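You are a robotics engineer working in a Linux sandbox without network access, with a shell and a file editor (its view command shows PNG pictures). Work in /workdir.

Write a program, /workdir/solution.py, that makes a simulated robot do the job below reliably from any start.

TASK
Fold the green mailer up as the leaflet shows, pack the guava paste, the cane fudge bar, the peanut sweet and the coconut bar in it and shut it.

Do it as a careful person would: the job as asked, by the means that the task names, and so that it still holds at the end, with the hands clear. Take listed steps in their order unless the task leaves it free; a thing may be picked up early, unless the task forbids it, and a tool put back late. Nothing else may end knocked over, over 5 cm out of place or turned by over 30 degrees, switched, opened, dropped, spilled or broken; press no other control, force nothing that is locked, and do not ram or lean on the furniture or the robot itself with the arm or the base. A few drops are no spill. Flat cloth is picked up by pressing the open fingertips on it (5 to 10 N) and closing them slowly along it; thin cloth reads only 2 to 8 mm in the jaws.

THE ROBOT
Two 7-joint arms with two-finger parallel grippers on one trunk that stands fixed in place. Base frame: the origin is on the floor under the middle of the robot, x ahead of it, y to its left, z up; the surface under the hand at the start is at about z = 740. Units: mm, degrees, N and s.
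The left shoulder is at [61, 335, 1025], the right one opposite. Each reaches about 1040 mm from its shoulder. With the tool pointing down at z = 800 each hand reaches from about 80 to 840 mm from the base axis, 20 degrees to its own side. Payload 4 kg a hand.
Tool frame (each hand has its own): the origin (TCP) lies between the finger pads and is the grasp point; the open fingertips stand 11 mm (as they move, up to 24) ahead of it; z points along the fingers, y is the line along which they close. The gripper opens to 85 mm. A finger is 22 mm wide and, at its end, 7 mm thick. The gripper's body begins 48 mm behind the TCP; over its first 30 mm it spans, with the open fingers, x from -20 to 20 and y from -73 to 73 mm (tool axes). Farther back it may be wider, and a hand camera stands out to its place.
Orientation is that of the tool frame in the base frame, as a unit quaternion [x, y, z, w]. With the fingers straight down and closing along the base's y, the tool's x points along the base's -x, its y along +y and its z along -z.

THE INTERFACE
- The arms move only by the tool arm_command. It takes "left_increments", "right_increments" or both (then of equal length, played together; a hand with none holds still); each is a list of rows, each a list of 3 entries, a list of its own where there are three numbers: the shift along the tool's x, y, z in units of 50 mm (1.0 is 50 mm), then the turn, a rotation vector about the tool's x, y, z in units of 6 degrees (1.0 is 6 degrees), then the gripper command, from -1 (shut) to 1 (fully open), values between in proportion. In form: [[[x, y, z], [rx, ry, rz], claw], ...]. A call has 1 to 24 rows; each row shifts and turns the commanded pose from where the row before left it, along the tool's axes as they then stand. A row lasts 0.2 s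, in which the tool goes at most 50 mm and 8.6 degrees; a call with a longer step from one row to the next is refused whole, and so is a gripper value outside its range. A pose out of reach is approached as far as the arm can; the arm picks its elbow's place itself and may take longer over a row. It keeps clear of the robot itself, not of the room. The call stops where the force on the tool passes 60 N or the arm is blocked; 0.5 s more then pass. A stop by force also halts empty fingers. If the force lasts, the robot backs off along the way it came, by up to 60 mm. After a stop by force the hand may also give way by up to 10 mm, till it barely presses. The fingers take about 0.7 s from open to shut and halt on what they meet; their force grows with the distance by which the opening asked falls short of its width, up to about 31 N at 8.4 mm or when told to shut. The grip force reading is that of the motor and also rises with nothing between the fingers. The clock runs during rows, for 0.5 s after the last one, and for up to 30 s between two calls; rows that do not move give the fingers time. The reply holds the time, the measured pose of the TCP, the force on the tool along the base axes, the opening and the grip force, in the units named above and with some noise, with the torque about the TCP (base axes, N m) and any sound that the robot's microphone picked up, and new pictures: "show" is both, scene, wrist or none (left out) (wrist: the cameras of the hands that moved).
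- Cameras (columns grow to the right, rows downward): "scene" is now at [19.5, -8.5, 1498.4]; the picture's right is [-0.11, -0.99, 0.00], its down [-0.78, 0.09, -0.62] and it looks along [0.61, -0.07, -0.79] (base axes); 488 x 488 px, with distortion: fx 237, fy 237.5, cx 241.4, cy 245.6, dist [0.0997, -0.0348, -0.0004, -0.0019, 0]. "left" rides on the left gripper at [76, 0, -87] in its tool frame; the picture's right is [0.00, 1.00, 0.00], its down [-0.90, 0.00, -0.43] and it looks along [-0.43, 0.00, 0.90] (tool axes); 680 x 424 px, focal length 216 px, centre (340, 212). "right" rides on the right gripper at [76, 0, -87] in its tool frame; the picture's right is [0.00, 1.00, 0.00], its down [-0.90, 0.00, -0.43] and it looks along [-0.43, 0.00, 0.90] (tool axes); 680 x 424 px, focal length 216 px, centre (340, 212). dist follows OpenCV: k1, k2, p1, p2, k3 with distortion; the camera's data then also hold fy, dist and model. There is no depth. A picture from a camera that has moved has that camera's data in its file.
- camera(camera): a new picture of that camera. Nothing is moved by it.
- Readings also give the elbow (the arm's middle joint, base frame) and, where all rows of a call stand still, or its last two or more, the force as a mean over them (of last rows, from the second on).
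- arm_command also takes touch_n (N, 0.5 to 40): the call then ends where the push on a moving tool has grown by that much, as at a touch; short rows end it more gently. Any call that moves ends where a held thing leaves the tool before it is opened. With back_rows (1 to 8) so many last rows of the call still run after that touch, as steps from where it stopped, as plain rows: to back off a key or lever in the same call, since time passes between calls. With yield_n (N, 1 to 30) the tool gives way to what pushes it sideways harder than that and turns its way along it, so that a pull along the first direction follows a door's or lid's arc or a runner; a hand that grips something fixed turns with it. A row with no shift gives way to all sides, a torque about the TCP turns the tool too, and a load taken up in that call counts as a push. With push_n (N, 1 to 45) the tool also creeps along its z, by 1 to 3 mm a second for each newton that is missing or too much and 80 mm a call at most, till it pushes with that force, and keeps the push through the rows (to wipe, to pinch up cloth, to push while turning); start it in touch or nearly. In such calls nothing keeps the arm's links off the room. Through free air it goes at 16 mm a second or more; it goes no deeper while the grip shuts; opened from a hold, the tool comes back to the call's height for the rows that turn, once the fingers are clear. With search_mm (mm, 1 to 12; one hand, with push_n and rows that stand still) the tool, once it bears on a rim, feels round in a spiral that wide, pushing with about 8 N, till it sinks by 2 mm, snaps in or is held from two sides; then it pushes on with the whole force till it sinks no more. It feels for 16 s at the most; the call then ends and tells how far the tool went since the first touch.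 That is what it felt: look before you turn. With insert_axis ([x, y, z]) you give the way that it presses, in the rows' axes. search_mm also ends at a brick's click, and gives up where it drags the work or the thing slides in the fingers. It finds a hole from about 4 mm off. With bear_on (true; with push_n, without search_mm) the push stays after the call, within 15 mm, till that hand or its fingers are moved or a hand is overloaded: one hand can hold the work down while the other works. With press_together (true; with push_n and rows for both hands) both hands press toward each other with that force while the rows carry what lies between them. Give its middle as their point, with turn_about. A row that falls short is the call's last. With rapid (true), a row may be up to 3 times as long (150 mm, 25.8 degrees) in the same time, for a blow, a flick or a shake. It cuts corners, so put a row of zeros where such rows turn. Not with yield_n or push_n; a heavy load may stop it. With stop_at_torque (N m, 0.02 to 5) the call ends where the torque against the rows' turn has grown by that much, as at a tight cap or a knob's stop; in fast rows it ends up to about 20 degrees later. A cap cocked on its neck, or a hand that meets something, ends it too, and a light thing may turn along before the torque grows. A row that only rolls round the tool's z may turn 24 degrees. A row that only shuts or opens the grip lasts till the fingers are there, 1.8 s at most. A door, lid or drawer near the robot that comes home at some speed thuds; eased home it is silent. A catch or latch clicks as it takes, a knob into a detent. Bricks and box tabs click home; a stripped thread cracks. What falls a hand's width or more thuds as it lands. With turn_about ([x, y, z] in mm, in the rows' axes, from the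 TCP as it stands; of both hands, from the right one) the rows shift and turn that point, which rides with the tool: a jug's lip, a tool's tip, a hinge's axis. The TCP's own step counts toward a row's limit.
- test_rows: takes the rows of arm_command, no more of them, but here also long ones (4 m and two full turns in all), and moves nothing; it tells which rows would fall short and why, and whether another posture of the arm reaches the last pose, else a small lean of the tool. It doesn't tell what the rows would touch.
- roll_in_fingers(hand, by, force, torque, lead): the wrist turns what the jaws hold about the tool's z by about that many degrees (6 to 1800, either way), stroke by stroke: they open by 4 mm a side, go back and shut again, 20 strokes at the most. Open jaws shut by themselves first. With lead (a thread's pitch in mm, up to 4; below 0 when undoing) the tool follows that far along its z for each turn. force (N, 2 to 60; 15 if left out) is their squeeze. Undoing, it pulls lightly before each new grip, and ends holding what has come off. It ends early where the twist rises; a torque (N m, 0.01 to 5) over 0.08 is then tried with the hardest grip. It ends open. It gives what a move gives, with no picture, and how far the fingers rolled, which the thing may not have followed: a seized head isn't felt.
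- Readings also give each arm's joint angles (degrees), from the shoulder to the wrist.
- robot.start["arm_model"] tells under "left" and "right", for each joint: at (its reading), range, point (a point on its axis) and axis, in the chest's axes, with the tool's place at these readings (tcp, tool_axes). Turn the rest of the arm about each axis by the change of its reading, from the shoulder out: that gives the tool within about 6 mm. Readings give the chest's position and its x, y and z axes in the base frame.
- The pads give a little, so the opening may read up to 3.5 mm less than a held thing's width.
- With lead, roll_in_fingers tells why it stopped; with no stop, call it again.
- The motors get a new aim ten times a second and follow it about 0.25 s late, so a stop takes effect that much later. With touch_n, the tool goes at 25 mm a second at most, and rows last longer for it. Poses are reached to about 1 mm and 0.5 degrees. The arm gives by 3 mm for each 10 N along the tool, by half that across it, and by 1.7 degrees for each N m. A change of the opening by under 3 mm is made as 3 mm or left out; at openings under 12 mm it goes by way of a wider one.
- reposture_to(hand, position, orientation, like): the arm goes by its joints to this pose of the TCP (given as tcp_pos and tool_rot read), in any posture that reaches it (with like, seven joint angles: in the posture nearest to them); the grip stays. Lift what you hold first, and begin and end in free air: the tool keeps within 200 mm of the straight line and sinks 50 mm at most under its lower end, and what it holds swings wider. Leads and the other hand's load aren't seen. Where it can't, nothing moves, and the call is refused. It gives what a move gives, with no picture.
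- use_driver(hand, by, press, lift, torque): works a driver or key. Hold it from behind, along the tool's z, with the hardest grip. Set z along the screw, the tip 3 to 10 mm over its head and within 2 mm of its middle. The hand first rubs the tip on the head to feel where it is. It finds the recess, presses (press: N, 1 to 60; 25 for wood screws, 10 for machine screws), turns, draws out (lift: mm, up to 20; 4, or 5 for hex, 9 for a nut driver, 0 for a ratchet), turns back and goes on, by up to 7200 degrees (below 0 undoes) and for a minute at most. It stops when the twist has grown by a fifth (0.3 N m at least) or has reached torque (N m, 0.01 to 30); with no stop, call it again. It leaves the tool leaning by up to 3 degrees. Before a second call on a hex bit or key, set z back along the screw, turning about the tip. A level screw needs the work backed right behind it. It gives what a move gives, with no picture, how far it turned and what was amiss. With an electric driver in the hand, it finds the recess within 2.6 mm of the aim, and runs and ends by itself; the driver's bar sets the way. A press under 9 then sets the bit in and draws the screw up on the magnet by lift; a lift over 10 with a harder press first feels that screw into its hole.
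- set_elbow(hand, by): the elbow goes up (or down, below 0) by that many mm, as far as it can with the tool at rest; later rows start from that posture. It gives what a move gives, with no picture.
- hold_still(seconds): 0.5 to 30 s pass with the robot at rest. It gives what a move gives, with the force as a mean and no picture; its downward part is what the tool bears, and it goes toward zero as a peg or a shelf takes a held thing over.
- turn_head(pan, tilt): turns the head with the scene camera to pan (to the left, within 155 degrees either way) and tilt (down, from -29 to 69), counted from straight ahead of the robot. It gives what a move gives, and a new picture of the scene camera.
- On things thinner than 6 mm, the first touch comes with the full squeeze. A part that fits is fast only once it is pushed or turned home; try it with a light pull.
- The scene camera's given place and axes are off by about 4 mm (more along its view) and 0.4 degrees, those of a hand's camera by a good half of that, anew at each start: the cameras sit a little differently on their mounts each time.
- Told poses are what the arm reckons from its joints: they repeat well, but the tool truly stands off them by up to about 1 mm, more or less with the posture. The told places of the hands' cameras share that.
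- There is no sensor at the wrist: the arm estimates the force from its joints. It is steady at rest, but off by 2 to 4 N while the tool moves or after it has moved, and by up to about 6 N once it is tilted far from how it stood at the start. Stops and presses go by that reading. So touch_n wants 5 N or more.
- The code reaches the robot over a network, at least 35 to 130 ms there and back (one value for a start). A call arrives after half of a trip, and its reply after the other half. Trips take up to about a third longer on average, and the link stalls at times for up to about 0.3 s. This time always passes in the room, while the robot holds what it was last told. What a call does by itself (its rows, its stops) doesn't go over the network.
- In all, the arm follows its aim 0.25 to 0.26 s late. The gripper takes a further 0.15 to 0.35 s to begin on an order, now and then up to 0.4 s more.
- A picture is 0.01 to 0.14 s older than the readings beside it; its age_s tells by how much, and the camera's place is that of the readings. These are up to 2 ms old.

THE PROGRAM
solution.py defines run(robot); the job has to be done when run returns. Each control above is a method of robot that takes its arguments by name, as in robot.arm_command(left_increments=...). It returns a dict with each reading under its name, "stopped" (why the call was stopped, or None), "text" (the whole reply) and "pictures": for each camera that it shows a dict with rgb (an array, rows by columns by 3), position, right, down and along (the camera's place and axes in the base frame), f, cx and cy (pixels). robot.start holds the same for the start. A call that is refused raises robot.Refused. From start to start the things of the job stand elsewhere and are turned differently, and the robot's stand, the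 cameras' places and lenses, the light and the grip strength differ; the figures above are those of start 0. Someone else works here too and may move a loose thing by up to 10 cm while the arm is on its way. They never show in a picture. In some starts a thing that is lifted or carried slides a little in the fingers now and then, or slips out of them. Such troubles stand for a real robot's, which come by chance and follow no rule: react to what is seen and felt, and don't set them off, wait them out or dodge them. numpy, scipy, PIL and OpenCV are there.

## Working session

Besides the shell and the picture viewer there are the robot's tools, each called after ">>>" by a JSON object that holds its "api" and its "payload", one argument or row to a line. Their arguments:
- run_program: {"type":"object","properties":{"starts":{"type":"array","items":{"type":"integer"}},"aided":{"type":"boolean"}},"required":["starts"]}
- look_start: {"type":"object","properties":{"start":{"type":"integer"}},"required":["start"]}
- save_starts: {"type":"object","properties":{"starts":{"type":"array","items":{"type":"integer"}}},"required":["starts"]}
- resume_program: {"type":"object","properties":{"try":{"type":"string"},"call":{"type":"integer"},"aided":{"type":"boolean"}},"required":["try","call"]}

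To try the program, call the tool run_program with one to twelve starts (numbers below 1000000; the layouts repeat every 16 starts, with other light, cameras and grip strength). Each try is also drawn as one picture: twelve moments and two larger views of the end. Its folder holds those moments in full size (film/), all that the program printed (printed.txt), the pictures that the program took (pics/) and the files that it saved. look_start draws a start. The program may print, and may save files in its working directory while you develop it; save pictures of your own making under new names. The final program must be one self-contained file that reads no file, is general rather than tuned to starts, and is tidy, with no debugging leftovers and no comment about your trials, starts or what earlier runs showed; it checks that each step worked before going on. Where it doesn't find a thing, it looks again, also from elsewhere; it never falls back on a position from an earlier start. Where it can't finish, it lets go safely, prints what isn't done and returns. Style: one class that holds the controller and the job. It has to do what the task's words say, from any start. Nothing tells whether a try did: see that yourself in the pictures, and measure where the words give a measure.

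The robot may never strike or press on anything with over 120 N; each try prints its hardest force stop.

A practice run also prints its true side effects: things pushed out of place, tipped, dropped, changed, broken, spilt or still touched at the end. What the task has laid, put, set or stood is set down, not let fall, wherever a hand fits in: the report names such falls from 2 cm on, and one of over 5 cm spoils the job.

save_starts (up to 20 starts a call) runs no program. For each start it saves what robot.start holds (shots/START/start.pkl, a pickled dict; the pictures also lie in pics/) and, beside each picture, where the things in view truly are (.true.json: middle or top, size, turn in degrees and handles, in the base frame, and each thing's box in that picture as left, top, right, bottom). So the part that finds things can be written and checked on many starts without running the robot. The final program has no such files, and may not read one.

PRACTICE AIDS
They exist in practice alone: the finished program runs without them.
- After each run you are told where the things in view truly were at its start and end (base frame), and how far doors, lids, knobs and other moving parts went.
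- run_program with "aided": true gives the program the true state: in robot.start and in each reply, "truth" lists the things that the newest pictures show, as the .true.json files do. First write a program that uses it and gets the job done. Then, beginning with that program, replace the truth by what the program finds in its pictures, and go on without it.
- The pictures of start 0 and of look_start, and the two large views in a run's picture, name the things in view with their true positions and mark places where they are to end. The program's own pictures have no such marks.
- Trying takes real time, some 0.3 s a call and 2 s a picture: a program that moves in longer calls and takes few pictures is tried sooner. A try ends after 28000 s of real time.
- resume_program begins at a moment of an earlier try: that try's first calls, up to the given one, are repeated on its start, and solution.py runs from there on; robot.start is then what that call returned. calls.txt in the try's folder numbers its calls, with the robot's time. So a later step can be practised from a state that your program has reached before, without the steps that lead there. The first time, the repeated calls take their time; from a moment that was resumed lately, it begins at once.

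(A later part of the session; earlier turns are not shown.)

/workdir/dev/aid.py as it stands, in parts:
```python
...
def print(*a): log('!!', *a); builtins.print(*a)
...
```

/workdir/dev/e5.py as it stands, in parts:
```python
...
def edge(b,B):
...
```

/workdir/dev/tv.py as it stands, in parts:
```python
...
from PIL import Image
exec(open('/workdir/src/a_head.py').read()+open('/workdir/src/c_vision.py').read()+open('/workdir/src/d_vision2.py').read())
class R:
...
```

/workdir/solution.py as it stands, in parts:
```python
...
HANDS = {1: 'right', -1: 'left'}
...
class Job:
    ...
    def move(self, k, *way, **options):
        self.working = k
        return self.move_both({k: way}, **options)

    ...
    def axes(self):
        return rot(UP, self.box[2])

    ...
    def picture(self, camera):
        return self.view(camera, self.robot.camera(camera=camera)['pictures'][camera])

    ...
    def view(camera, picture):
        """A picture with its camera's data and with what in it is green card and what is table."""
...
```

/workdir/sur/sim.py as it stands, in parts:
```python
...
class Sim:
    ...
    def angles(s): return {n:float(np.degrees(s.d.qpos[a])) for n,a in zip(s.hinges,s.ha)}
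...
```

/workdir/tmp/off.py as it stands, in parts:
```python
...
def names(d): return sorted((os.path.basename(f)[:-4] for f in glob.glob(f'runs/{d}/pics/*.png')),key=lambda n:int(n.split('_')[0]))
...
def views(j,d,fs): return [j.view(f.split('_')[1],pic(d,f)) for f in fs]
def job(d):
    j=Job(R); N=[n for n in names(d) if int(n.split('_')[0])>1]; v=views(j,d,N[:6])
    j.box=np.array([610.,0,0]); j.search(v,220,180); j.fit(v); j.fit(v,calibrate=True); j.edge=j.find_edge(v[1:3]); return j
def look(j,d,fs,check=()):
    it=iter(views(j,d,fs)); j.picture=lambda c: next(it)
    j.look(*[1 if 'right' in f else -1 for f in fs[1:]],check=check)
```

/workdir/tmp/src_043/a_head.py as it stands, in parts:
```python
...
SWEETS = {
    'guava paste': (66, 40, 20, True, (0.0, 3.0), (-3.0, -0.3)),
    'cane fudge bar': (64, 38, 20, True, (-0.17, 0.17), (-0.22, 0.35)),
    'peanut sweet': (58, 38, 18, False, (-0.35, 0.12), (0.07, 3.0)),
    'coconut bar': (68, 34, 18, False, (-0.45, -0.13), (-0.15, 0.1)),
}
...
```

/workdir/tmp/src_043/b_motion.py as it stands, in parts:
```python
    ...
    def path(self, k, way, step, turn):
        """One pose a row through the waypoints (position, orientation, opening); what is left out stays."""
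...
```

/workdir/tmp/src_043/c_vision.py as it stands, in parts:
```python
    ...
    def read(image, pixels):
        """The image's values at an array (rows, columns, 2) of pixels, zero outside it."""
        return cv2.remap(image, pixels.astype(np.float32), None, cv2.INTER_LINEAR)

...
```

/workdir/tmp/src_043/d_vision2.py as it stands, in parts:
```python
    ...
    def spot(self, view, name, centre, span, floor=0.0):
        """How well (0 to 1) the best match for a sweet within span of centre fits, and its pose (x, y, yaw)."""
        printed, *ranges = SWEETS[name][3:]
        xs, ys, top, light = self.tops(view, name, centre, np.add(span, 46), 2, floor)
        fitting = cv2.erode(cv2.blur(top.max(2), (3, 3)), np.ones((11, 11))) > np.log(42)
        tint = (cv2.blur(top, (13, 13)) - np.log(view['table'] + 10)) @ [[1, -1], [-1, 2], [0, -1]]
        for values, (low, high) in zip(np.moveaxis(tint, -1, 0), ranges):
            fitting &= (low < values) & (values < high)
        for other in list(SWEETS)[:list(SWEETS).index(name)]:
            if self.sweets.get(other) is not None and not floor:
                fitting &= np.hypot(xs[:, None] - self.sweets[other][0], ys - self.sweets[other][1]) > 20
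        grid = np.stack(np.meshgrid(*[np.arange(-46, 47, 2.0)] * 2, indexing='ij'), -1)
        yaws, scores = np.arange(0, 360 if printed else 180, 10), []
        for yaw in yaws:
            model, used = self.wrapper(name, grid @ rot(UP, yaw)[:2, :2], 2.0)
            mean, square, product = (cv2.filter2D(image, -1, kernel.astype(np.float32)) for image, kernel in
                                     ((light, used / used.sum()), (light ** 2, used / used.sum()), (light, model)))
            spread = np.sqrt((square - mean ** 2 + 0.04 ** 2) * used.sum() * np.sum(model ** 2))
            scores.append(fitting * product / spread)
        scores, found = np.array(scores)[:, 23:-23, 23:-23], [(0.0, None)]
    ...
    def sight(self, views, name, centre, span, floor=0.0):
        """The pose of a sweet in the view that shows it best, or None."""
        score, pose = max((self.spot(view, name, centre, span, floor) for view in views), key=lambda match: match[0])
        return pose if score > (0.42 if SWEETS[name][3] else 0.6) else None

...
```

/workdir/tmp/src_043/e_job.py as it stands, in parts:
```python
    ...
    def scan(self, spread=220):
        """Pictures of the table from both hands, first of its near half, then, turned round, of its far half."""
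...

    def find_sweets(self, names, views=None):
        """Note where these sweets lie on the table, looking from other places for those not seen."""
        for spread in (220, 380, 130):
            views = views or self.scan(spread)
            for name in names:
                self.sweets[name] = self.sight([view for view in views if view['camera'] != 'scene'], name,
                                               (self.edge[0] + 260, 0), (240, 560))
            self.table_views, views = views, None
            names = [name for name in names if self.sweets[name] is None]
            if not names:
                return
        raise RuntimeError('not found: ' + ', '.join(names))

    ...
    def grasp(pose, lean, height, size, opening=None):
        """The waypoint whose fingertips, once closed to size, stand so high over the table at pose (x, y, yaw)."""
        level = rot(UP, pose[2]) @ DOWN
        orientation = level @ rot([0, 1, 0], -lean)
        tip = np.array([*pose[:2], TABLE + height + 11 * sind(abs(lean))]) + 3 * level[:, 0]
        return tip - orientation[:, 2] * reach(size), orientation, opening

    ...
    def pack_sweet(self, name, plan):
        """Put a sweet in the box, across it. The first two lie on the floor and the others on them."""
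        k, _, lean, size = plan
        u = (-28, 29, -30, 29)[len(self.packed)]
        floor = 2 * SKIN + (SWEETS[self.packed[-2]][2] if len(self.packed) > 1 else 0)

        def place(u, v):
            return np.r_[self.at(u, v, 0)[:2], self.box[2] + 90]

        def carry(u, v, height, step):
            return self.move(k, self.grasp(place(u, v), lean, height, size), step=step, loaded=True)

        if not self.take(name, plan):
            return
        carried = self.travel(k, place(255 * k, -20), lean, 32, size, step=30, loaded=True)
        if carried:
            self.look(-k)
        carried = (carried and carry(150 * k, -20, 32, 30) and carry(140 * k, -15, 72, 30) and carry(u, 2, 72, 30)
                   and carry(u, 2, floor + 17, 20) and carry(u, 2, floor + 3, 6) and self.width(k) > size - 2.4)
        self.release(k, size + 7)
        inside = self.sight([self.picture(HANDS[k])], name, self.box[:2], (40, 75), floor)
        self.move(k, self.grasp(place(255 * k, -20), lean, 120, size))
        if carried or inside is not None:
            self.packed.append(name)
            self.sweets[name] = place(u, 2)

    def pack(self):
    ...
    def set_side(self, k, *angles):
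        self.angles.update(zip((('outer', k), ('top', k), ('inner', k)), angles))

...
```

```bash
cd /workdir; ls runs/043_start134 runs/043_start134/pics | tail -70 | tr '\n' ' '; echo; tail -150 runs/043_start134/calls.txt | cut -c1-200 | head -110
```

```text
394_right.json 394_right.png 399_scene.json 399_scene.png 400_right.json 400_right.png 403_left.json 403_left.png 405_left.json 405_left.png 410_scene.json 410_scene.png 411_right.json 411_right.png 419_left.json 419_left.png 424_scene.json 424_scene.png 425_left.json 425_left.png 429_right.json 429_right.png 431_right.json 431_right.png 437_scene.json 437_scene.png 438_left.json 438_left.png 443_right.json 443_right.png 448_scene.json 448_scene.png 449_left.json 449_left.png 452_right.json 452_right.png 454_right.json 454_right.png 459_scene.json 459_scene.png 460_left.json 460_left.png 463_right.json 463_right.png 468_scene.json 468_scene.png 469_left.json 469_left.png 472_right.json 472_right.png 474_right.json 474_right.png 479_scene.json 479_scene.png 480_left.json 480_left.png 488_right.json 488_right.png 491_scene.json 491_scene.png 492_right.json 492_right.png 493_left.json 493_left.png 531_scene.json 531_scene.png 532_right.json 532_right.png 533_left.json 533_left.png 
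359 520.7 s arm_command
360 522.5 s arm_command
361 525.2 s arm_command
362 526.6 s arm_command
363 528.5 s arm_command
364 528.6 s camera
365 528.6 s camera
366 528.7 s camera
367 534.0 s arm_command
368 534.8 s arm_command
369 534.9 s camera
370 534.9 s camera
371 535.0 s camera
372 540.2 s arm_command
373 546.8 s arm_command
374 548.6 s arm_command
375 549.9 s arm_command
376 550.0 s camera
377 550.0 s camera
378 550.9 s arm_command
379 554.1 s arm_command
380 554.1 s camera
381 555.9 s arm_command
382 555.9 s camera
383 557.5 s arm_command
384 560.7 s arm_command
385 562.0 s arm_command
386 564.2 s arm_command
387 564.2 s camera
388 564.3 s camera
389 565.8 s arm_command
390 566.7 s arm_command
391 568.5 s arm_command
392 569.6 s arm_command
393 570.8 s arm_command
394 572.5 s arm_command
395 574.0 s arm_command
396 574.1 s camera
397 576.2 s arm_command
398 576.9 s arm_command
399 579.1 s arm_command
400 580.8 s arm_command
401 580.8 s camera
402 580.8 s camera
403 581.7 s arm_command
404 587.1 s arm_command
405 588.4 s arm_command
406 588.5 s camera
407 590.0 s arm_command
408 590.0 s camera
409 591.3 s arm_command
410 594.5 s arm_command
411 595.8 s arm_command
412 601.2 s arm_command
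413 602.7 s arm_command
414 602.8 s camera
415 602.8 s camera
416 604.3 s arm_command
417 605.5 s arm_command
418 607.1 s arm_command
419 608.2 s arm_command
420 608.2 s camera
421 609.6 s arm_command
422 610.3 s arm_command
423 612.5 s arm_command
424 613.6 s arm_command
425 613.7 s camera
426 613.7 s camera
427 614.7 s arm_command
428 616.4 s arm_command
429 616.5 s camera
430 618.1 s arm_command
431 618.2 s camera
432 619.4 s arm_command
433 620.2 s arm_command
434 622.3 s arm_command
435 623.6 s arm_command
436 623.6 s camera
437 623.7 s camera
438 624.7 s arm_command
439 626.2 s arm_command
440 626.3 s camera
441 627.2 s arm_command
442 628.0 s arm_command
443 630.1 s arm_command
444 631.3 s arm_command
445 631.3 s camera
446 631.4 s camera
447 632.3 s arm_command
448 633.6 s arm_command
449 633.7 s camera
450 635.2 s arm_command
451 635.2 s camera
452 636.6 s arm_command
453 639.7 s arm_command
454 641.0 s arm_command
455 642.5 s arm_command
456 642.6 s camera
457 642.7 s camera
458 644.1 s arm_command
459 645.9 s arm_command
460 647.9 s arm_command
461 648.9 s arm_command
462 650.0 s arm_command
463 651.8 s arm_command
464 653.3 s arm_command
465 653.3 s camera
466 655.9 s arm_command
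467 658.0 s arm_command
468 658.0 s camera
```

View /workdir/runs/043_start134/film.png

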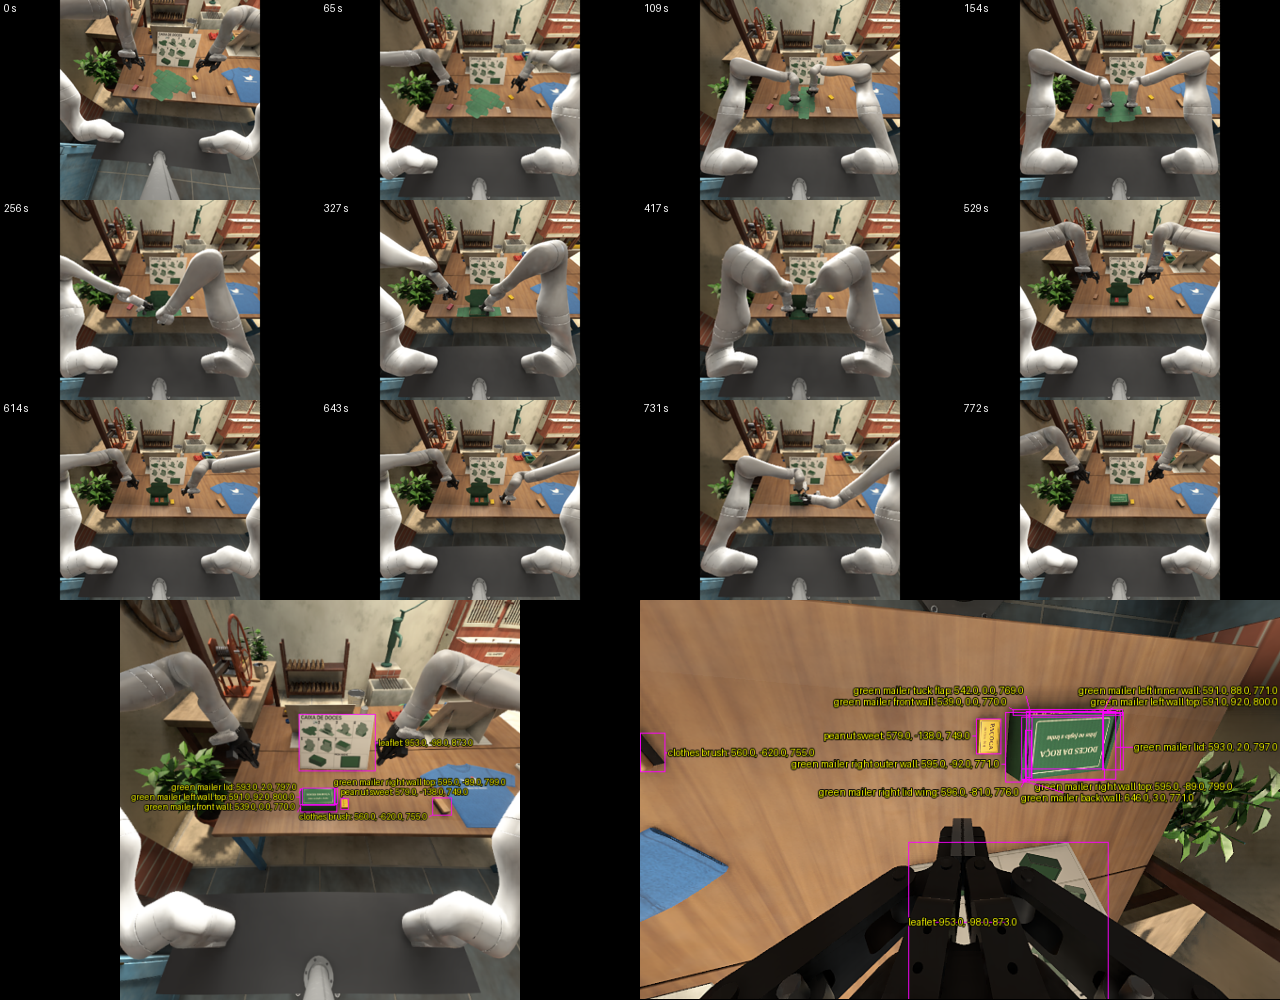

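```bash
cd /workdir && cat tmp/mp.py; cat tmp/off.py | head -60; python3 tmp/mp.py runs/043_start134 429_right 431_right 438_left 443_right 449_left 452_right 454_right 460_left 463_right 469_left 472_right 474_right 480_left 488_right 492_right
```

```text
import sys
from PIL import Image, ImageDraw
d=sys.argv[1]; fs=sys.argv[2:]
n=2 if len(fs)<=4 else 3
W,H=(680,424) if n==2 else (544,340)
M=Image.new('RGB',(W*n,H*((len(fs)+n-1)//n)))
for i,f in enumerate(fs):
    p=f'runs/{d}/'+(f if '/' in f else 'pics/'+f)+'.png'
    im=Image.open(p).convert('RGB'); s=min(W/im.width,H/im.height); im=im.resize((int(im.width*s),int(im.height*s)),Image.LANCZOS)
    ImageDraw.Draw(im).text((5,5),f,fill=(255,255,0))
    M.paste(im,(W*(i%n),H*(i//n)))
M.save('tmp/m.png')
import sys,json,glob,os
sys.path.insert(0,'/workdir')
import numpy as np, importlib
from PIL import Image
import solution as S
from solution import *
def pic(d,f):
    p=json.load(open(f'runs/{d}/pics/{f}.json')); p['rgb']=np.array(Image.open(f'runs/{d}/pics/{f}.png').convert('RGB')); return p
def names(d): return sorted((os.path.basename(f)[:-4] for f in glob.glob(f'runs/{d}/pics/*.png')),key=lambda n:int(n.split('_')[0]))
class R: start=dict(left_tcp_pos=[0,0,0],right_tcp_pos=[0,0,0],left_tool_rot=[0,1,0,0],right_tool_rot=[0,1,0,0],left_gripper_width=0,right_gripper_width=0)
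def views(j,d,fs): return [j.view(f.split('_')[1],pic(d,f)) for f in fs]
def job(d):
    j=Job(R); N=[n for n in names(d) if int(n.split('_')[0])>1]; v=views(j,d,N[:6])
    j.box=np.array([610.,0,0]); j.search(v,220,180); j.fit(v); j.fit(v,calibrate=True); j.edge=j.find_edge(v[1:3]); return j
def look(j,d,fs,check=()):
    it=iter(views(j,d,fs)); j.picture=lambda c: next(it)
    j.look(*[1 if 'right' in f else -1 for f in fs[1:]],check=check)Traceback (most recent call last):
  File "/workdir/tmp/mp.py", line 9, in <module>
    im=Image.open(p).convert('RGB'); s=min(W/im.width,H/im.height); im=im.resize((int(im.width*s),int(im.height*s)),Image.LANCZOS)
       ~~~~~~~~~~^^^
    fp = builtins.open(filename, "rb")
FileNotFoundError: [Errno 2] No such file or directory: 'runs/runs/043_start134/pics/429_right.png'
```

View /workdir/tmp/m.png

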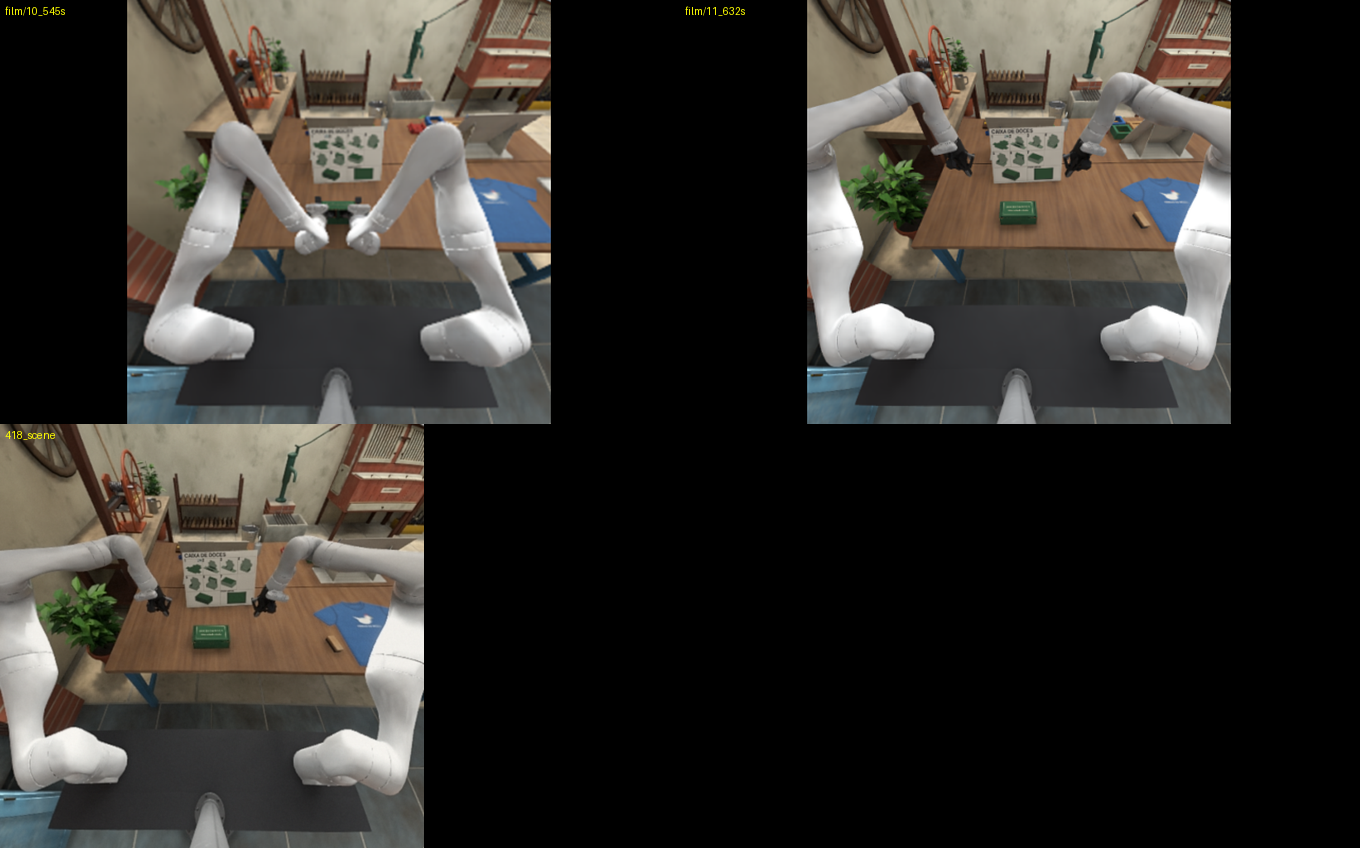

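```bash
cd /workdir && python3 tmp/mp.py 043_start134 429_right 431_right 438_left 443_right 449_left 452_right 454_right 460_left 463_right 469_left 472_right 474_right 480_left 488_right 492_right
```

```text
(no output)
```

View /workdir/tmp/m.png

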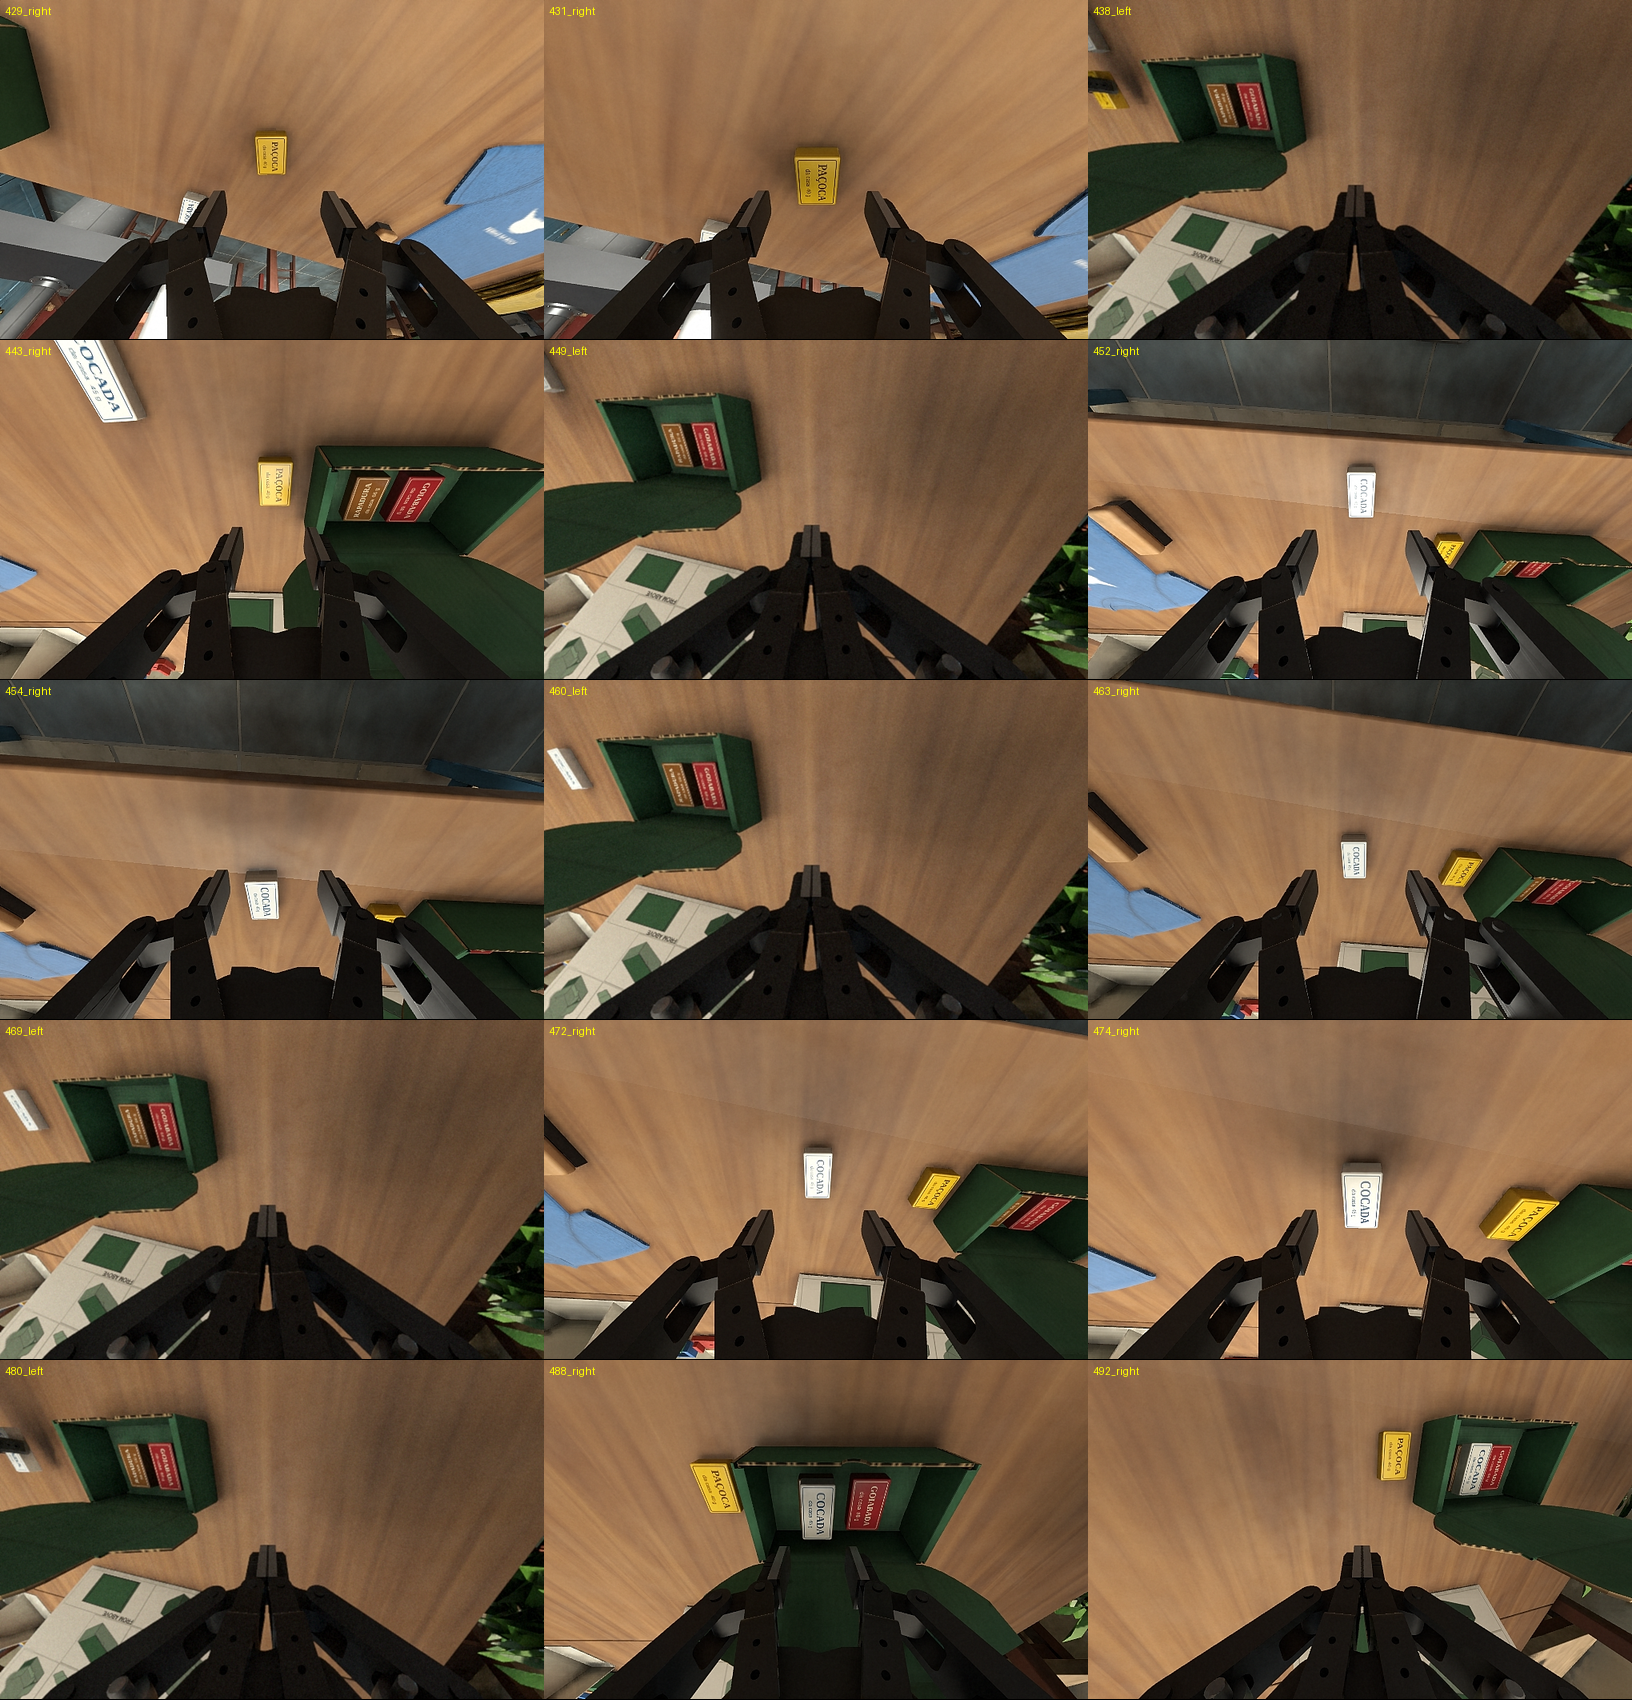

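```bash
cd /workdir && cat > tmp/o134.py <<'E'
import sys; sys.path.insert(0,'tmp')
from off import *
d='043_start134'; j=job(d)
j.box=np.array([593.,2,-88.7])
v=views(j,d,['443_right'])[0]
for floor in (2.5,22.5):
  for n in SWEETS: print(floor,n,j.spot(v,n,j.box[:2],(40,75),floor))
print(j.spot(v,'peanut sweet',(590,-140),(130,130)))
E
python3 tmp/o134.py
```

```text
2.5 guava paste (np.float64(0.8129041044830387), array([ 5.95231322e+02,  2.65259450e+01, -4.00502225e-02]))
2.5 cane fudge bar (np.float64(0.7969349135592246), array([594.5428261 , -31.38254078, 179.91577544]))
2.5 peanut sweet (np.float64(0.7918114442504143), array([ 5.94531410e+02, -2.93447888e+01, -1.36180922e-01]))
2.5 coconut bar (0.0, None)
22.5 guava paste (np.float64(0.46992370700265274), array([ 5.77532850e+02,  7.58095709e+00, -6.28870526e-02]))
22.5 cane fudge bar (np.float64(0.2297506512504927), array([584.43898079, -44.6468656 , 180.0212138 ]))
22.5 peanut sweet (np.float64(0.8589031941767005), array([ 5.82428708e+02, -4.13381175e+01,  2.61338196e-01]))
22.5 coconut bar (0.0, None)
(np.float64(0.8444414395096891), array([ 5.78509155e+02, -1.38716133e+02, -4.95340251e-02]))
```

```bash
cd /workdir && cat > tmp/slips.py <<'E'
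import glob,re,collections
C=collections.Counter(); packs=0; runs=0
for f in sorted(glob.glob('runs/0*/log.txt')):
    L=open(f).read().split('\n')
    if not any(l.startswith('[pack_sweet') for l in L): continue
    runs+=1
    for i,l in enumerate(L):
        if 'held thing' in l:
            nx=next((x for x in L[i+1:] if x.startswith('[')),'')
            w=nx[1:].split(':')[0]
            if w in('take','pack_sweet','shift_sweet'):
                k=0
                for x in L[i-1::-1]:
                    if x.startswith('[take') : break
                    if x.startswith('['+w): k+=1
                C[w,k]+=1
                if w=='pack_sweet' and k>1: print(f,k,l.strip()[:40],[x for x in L[i+1:i+7] if 'sight' in x])
print(runs,sorted(C.items()))
E
python3 tmp/slips.py
```

```text
runs/030_start90/log.txt 2 >> stopped in row 1 (left hand): the hel ['  sight#33 cane  0.00 NONE ']
40 [(('pack_sweet', 0), 6), (('pack_sweet', 2), 1), (('shift_sweet', 0), 1), (('take', 0), 8)]
```

```bash
cd /workdir && cat tmp/mont33.py; python3 tmp/mont33.py 043
```

```text
import sys,glob,os
from PIL import Image, ImageDraw
run=sys.argv[1]
ds=sorted(glob.glob(f'runs/{run}_start*'))
for tag,idx in (('before',-2),('after',-1)):
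    W,H=420,330
    M=Image.new('RGB',(W*4,H*((len(ds)+3)//4)))
    for i,d in enumerate(ds):
        fs=sorted(glob.glob(d+'/pics/*_right.png'),key=lambda f:int(os.path.basename(f).split('_')[0]))
        im=Image.open(fs[idx]).convert('RGB')
        print(d,fs[idx][-16:],im.size)
        im=im.crop((130,0,550,330))
        ImageDraw.Draw(im).text((5,5),d.split('start')[1],fill=(255,0,0))
        M.paste(im,(W*(i%4),H*(i//4)))
    M.save(f'tmp/m_{run}_{tag}.png')
runs/043_start130 cs/366_right.png (680, 424)
runs/043_start131 cs/416_right.png (680, 424)
runs/043_start132 cs/340_right.png (680, 424)
runs/043_start133 cs/419_right.png (680, 424)
runs/043_start134 cs/492_right.png (680, 424)
runs/043_start135 cs/364_right.png (680, 424)
runs/043_start136 cs/433_right.png (680, 424)
runs/043_start137 cs/350_right.png (680, 424)
runs/043_start138 cs/327_right.png (680, 424)
runs/043_start139 cs/448_right.png (680, 424)
runs/043_start140 cs/473_right.png (680, 424)
runs/043_start141 cs/404_right.png (680, 424)
runs/043_start130 cs/406_right.png (680, 424)
runs/043_start131 cs/456_right.png (680, 424)
runs/043_start132 cs/380_right.png (680, 424)
runs/043_start133 cs/459_right.png (680, 424)
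runs/043_start134 cs/532_right.png (680, 424)
runs/043_start135 cs/404_right.png (680, 424)
runs/043_start136 cs/473_right.png (680, 424)
runs/043_start137 cs/390_right.png (680, 424)
runs/043_start138 cs/367_right.png (680, 424)
runs/043_start139 cs/487_right.png (680, 424)
runs/043_start140 cs/513_right.png (680, 424)
runs/043_start141 cs/444_right.png (680, 424)
```

View /workdir/tmp/m_043_before.png

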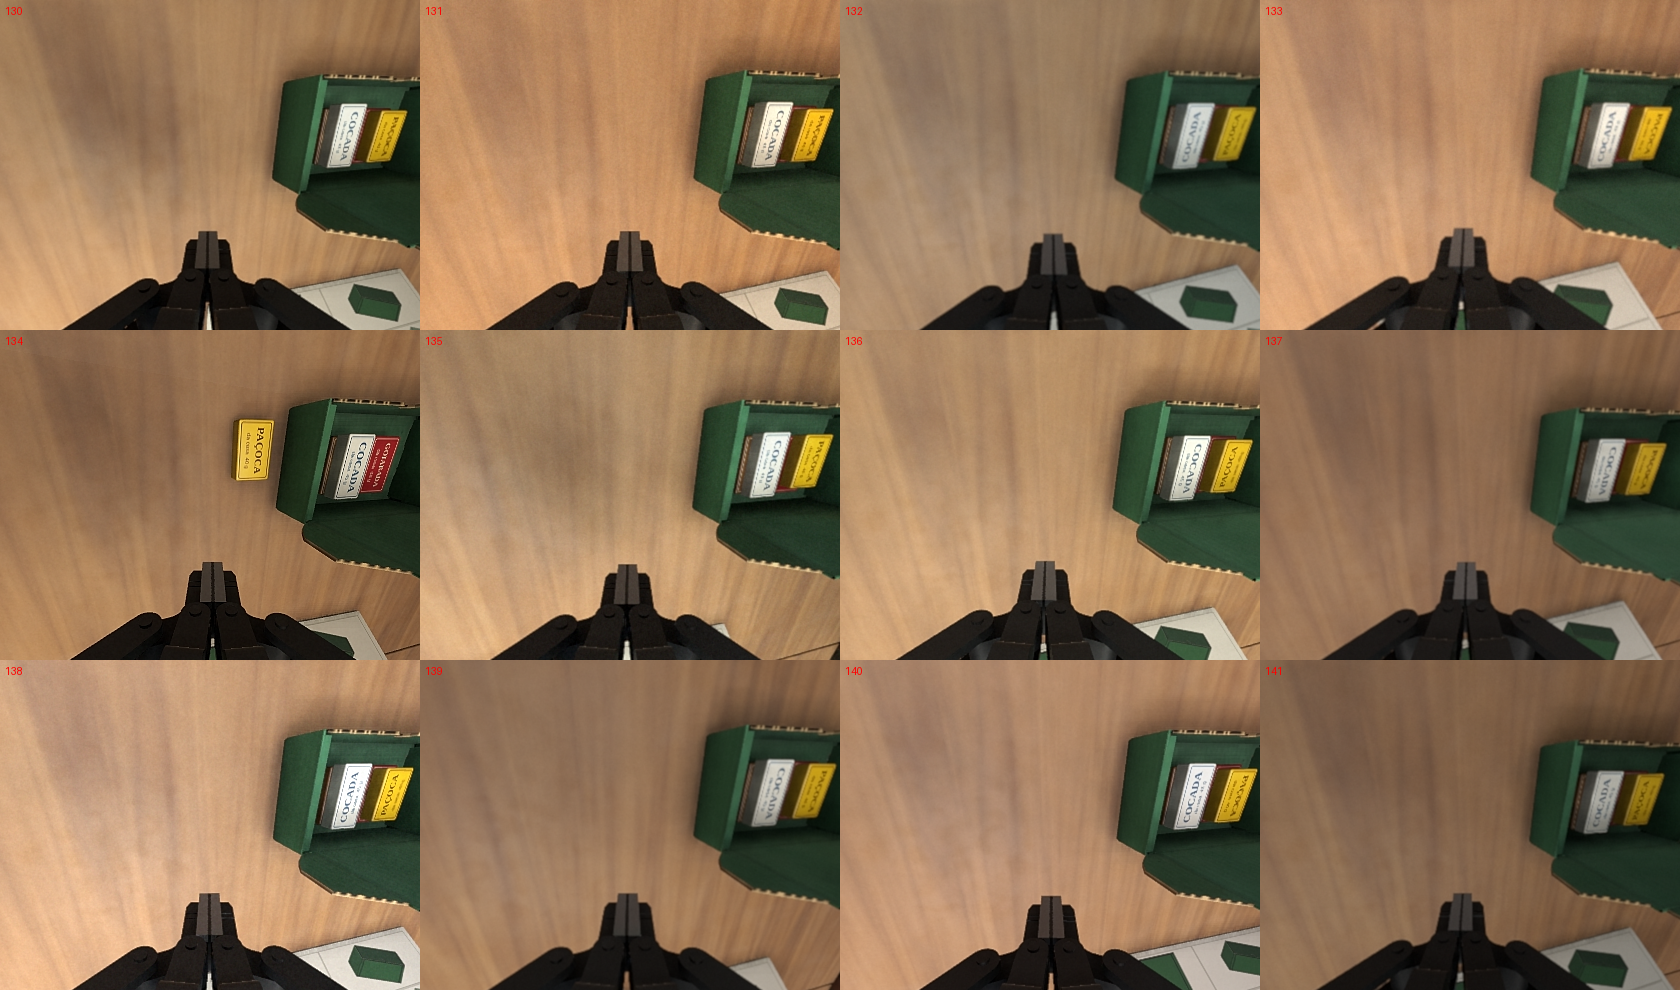

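```bash
cd /workdir && python3 - <<'E'
import re
p='src/e_job.py'; s=open(p).read()
s=s.replace('''    def find_sweets(self, names, views=None):
        """Note where these sweets lie on the table, looking from other places for those not seen."""
        for spread in (220, 380, 130):
            views = views or self.scan(spread)
            for name in names:
                self.sweets[name] = self.sight([view for view in views if view['camera'] != 'scene'], name,
                                               (self.edge[0] + 260, 0), (240, 560))
''','''    def on_table(self, name, views):
        """Where the hands' cameras show a sweet lying on the table, or None."""
        return self.sight([view for view in views if view['camera'] != 'scene'], name,
                          (self.edge[0] + 260, 0), (240, 560))

    def find_sweets(self, names, views=None):
        """Note where these sweets lie on the table, looking from other places for those not seen."""
        for spread in (220, 380, 130):
            views = views or self.scan(spread)
            for name in names:
                self.sweets[name] = self.on_table(name, views)
''')
s=s.replace('''        inside = self.sight([self.picture(HANDS[k])], name, self.box[:2], (40, 75), floor)
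        self.move(k, self.grasp(place(255 * k, -20), lean, 120, size))
        if carried or inside is not None:
            self.packed.append(name)
            self.sweets[name] = place(u, 2)
''','''        view = self.picture(HANDS[k])
        seen = self.sight([view], name, self.box[:2], (40, 75), floor) is not None
        self.move(k, self.grasp(place(255 * k, -20), lean, 120, size))
        if not (carried and seen):  # it may have slipped out beside the box
            self.sweets[name] = self.on_table(name, [view, *self.scan()])
        if (carried or seen) and self.sweets[name] is None:
            self.packed.append(name)
''')
open(p,'w').write(s)
p='src/d_vision2.py'; s=open(p).read()
old='''        for other in list(SWEETS)[:list(SWEETS).index(name)]:
            if self.sweets.get(other) is not None and not floor:
                fitting &= np.hypot(xs[:, None] - self.sweets[other][0], ys - self.sweets[other][1]) > 20
'''
new='''        places = np.stack(np.meshgrid(xs, ys, indexing='ij'), -1)
        if self.angles['outer', 1] and not floor:  # what lies in the box is not on the table
            fitting &= (np.abs((places - self.box[:2]) @ self.axes()[:2, :2]) > (103, 64)).any(-1)
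        for other in list(SWEETS)[:list(SWEETS).index(name)]:
            if self.sweets.get(other) is not None:
                fitting &= np.linalg.norm(places - self.sweets[other][:2], axis=-1) > 20
'''
assert old in s
open(p,'w').write(s.replace(old,new))
E
./mk.sh; diff tmp/solution_043.py solution.py | head -80
cat > tmp/fp.py <<'E'
# table search on pictures with all sweets packed: any match is a false one
import sys; sys.path.insert(0,'tmp')
from off import *
from multiprocessing import Pool
def one(d):
    j=job(d); N=names(d); R_=[n for n in N if 'right' in n][-2]; i=int(R_.split('_')[0]); fs=[f'{i-1}_scene',R_,f'{i+1}_left']
    j.box=np.array([592.,0,-88.5]); j.angles.update(front=89,back=89); j.packed=list(SWEETS)
    for k in HANDS: j.set_side(k,90,90,90); j.angles['front ear',k]=j.angles['back ear',k]=90
    try: look(j,d,fs)
    except Exception as e: return d,str(e)
    V=views(j,d,fs[1:]+[[n for n in N if 'right' in n][-3]])
    return d,[(n[:5],round(float(s),2),None if p is None else np.round(p[:2]).tolist()) for n in SWEETS for s,p in [max((j.spot(v,n,(j.edge[0]+260,0),(240,560)) for v in V),key=lambda m:m[0])] if s>0.25]
ds=[os.path.basename(d) for r in ('033','043') for d in sorted(glob.glob(f'runs/{r}_start*'))]
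with Pool(6) as P:
    for r in P.imap(one,ds): print(r,flush=True)
E
nproc; time OMP_NUM_THREADS=1 python3 tmp/fp.py
```

```text
514a515,517
>         places = np.stack(np.meshgrid(xs, ys, indexing='ij'), -1)
>         if self.angles['outer', 1] and not floor:  # what lies in the box is not on the table
>             fitting &= (np.abs((places - self.box[:2]) @ self.axes()[:2, :2]) > (103, 64)).any(-1)
516,517c519,520
<             if self.sweets.get(other) is not None and not floor:
<                 fitting &= np.hypot(xs[:, None] - self.sweets[other][0], ys - self.sweets[other][1]) > 20
---
>             if self.sweets.get(other) is not None:
>                 fitting &= np.linalg.norm(places - self.sweets[other][:2], axis=-1) > 20
591a595,599
>     def on_table(self, name, views):
>         """Where the hands' cameras show a sweet lying on the table, or None."""
>         return self.sight([view for view in views if view['camera'] != 'scene'], name,
>                           (self.edge[0] + 260, 0), (240, 560))
> 
597,598c605
<                 self.sweets[name] = self.sight([view for view in views if view['camera'] != 'scene'], name,
<                                                (self.edge[0] + 260, 0), (240, 560))
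---
>                 self.sweets[name] = self.on_table(name, views)
795c802,803
<         inside = self.sight([self.picture(HANDS[k])], name, self.box[:2], (40, 75), floor)
---
>         view = self.picture(HANDS[k])
>         seen = self.sight([view], name, self.box[:2], (40, 75), floor) is not None
797c805,807
<         if carried or inside is not None:
---
>         if not (carried and seen):  # it may have slipped out beside the box
>             self.sweets[name] = self.on_table(name, [view, *self.scan()])
>         if (carried or seen) and self.sweets[name] is None:
799d808
<             self.sweets[name] = place(u, 2)
2
('033_start108', [('cane ', 0.32, [902.0, 424.0]), ('peanu', 0.47, [910.0, 538.0]), ('cocon', 0.57, [916.0, 80.0])])
('033_start109', [('cane ', 0.32, [834.0, -504.0]), ('peanu', 0.45, [613.0, 140.0]), ('cocon', 0.68, [924.0, 63.0])])
('033_start110', [('cane ', 0.31, [644.0, -370.0]), ('peanu', 0.46, [933.0, 536.0]), ('cocon', 0.72, [958.0, -50.0])])
('033_start111', [('cane ', 0.29, [711.0, 265.0]), ('peanu', 0.47, [893.0, 530.0]), ('cocon', 0.55, [865.0, -153.0])])
('033_start112', [('cane ', 0.3, [617.0, -412.0]), ('peanu', 0.46, [894.0, 505.0]), ('cocon', 0.74, [921.0, -71.0])])
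('033_start113', [('cane ', 0.36, [836.0, -502.0]), ('peanu', 0.47, [722.0, 523.0]), ('cocon', 0.67, [907.0, -66.0])])
('033_start114', [('cane ', 0.34, [893.0, 432.0]), ('peanu', 0.46, [816.0, 450.0]), ('cocon', 0.74, [925.0, -68.0])])
('033_start115', [('cane ', 0.29, [898.0, 428.0]), ('peanu', 0.38, [571.0, -179.0]), ('cocon', 0.71, [921.0, -83.0])])
('033_start116', [('cane ', 0.37, [896.0, 418.0]), ('peanu', 0.63, [912.0, 540.0]), ('cocon', 0.62, [875.0, -22.0])])
('033_start117', [('cane ', 0.32, [600.0, -324.0]), ('peanu', 0.49, [814.0, 448.0]), ('cocon', 0.59, [892.0, -329.0])])
('033_start118', [('cane ', 0.3, [889.0, 404.0]), ('peanu', 0.39, [667.0, -125.0]), ('cocon', 0.67, [928.0, -79.0])])
('033_start119', [('cane ', 0.31, [607.0, -413.0]), ('peanu', 0.69, [600.0, 412.0]), ('cocon', 0.76, [927.0, -72.0])])
('043_start130', [('cane ', 0.31, [602.0, -299.0]), ('peanu', 0.62, [915.0, 539.0]), ('cocon', 0.75, [908.0, -85.0])])
('043_start131', [('cane ', 0.29, [890.0, 404.0]), ('peanu', 0.47, [903.0, 542.0]), ('cocon', 0.75, [923.0, -68.0])])
('043_start132', [('cane ', 0.31, [916.0, 455.0]), ('peanu', 0.57, [907.0, 538.0]), ('cocon', 0.58, [905.0, -50.0])])
('043_start133', [('cane ', 0.36, [894.0, 420.0]), ('peanu', 0.45, [883.0, 532.0]), ('cocon', 0.76, [909.0, -83.0])])
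('043_start134', [('cane ', 0.33, [612.0, -323.0]), ('peanu', 0.91, [579.0, -139.0]), ('cocon', 0.62, [861.0, -283.0])])
('043_start135', [('cane ', 0.27, [620.0, -415.0]), ('peanu', 0.58, [591.0, 399.0]), ('cocon', 0.68, [927.0, -75.0])])
('043_start136', [('cane ', 0.29, [603.0, -296.0]), ('peanu', 0.5, [910.0, 540.0]), ('cocon', 0.77, [909.0, -86.0])])
('043_start137', [('cane ', 0.29, [592.0, -301.0]), ('peanu', 0.43, [723.0, 531.0]), ('cocon', 0.71, [902.0, -92.0])])
('043_start138', [('cane ', 0.3, [603.0, -294.0]), ('peanu', 0.53, [850.0, 498.0]), ('cocon', 0.7, [927.0, -68.0])])
('043_start139', [('cane ', 0.32, [667.0, -414.0]), ('peanu', 0.55, [704.0, 495.0]), ('cocon', 0.72, [953.0, -64.0])])
('043_start140', [('cane ', 0.33, [603.0, -294.0]), ('peanu', 0.53, [883.0, 518.0]), ('cocon', 0.63, [914.0, 82.0])])
('043_start141', [('cane ', 0.35, [834.0, -502.0]), ('peanu', 0.44, [718.0, 531.0]), ('cocon', 0.64, [881.0, -224.0])])
real	2m58.523s
user	5m34.606s
sys	0m15.706s
```

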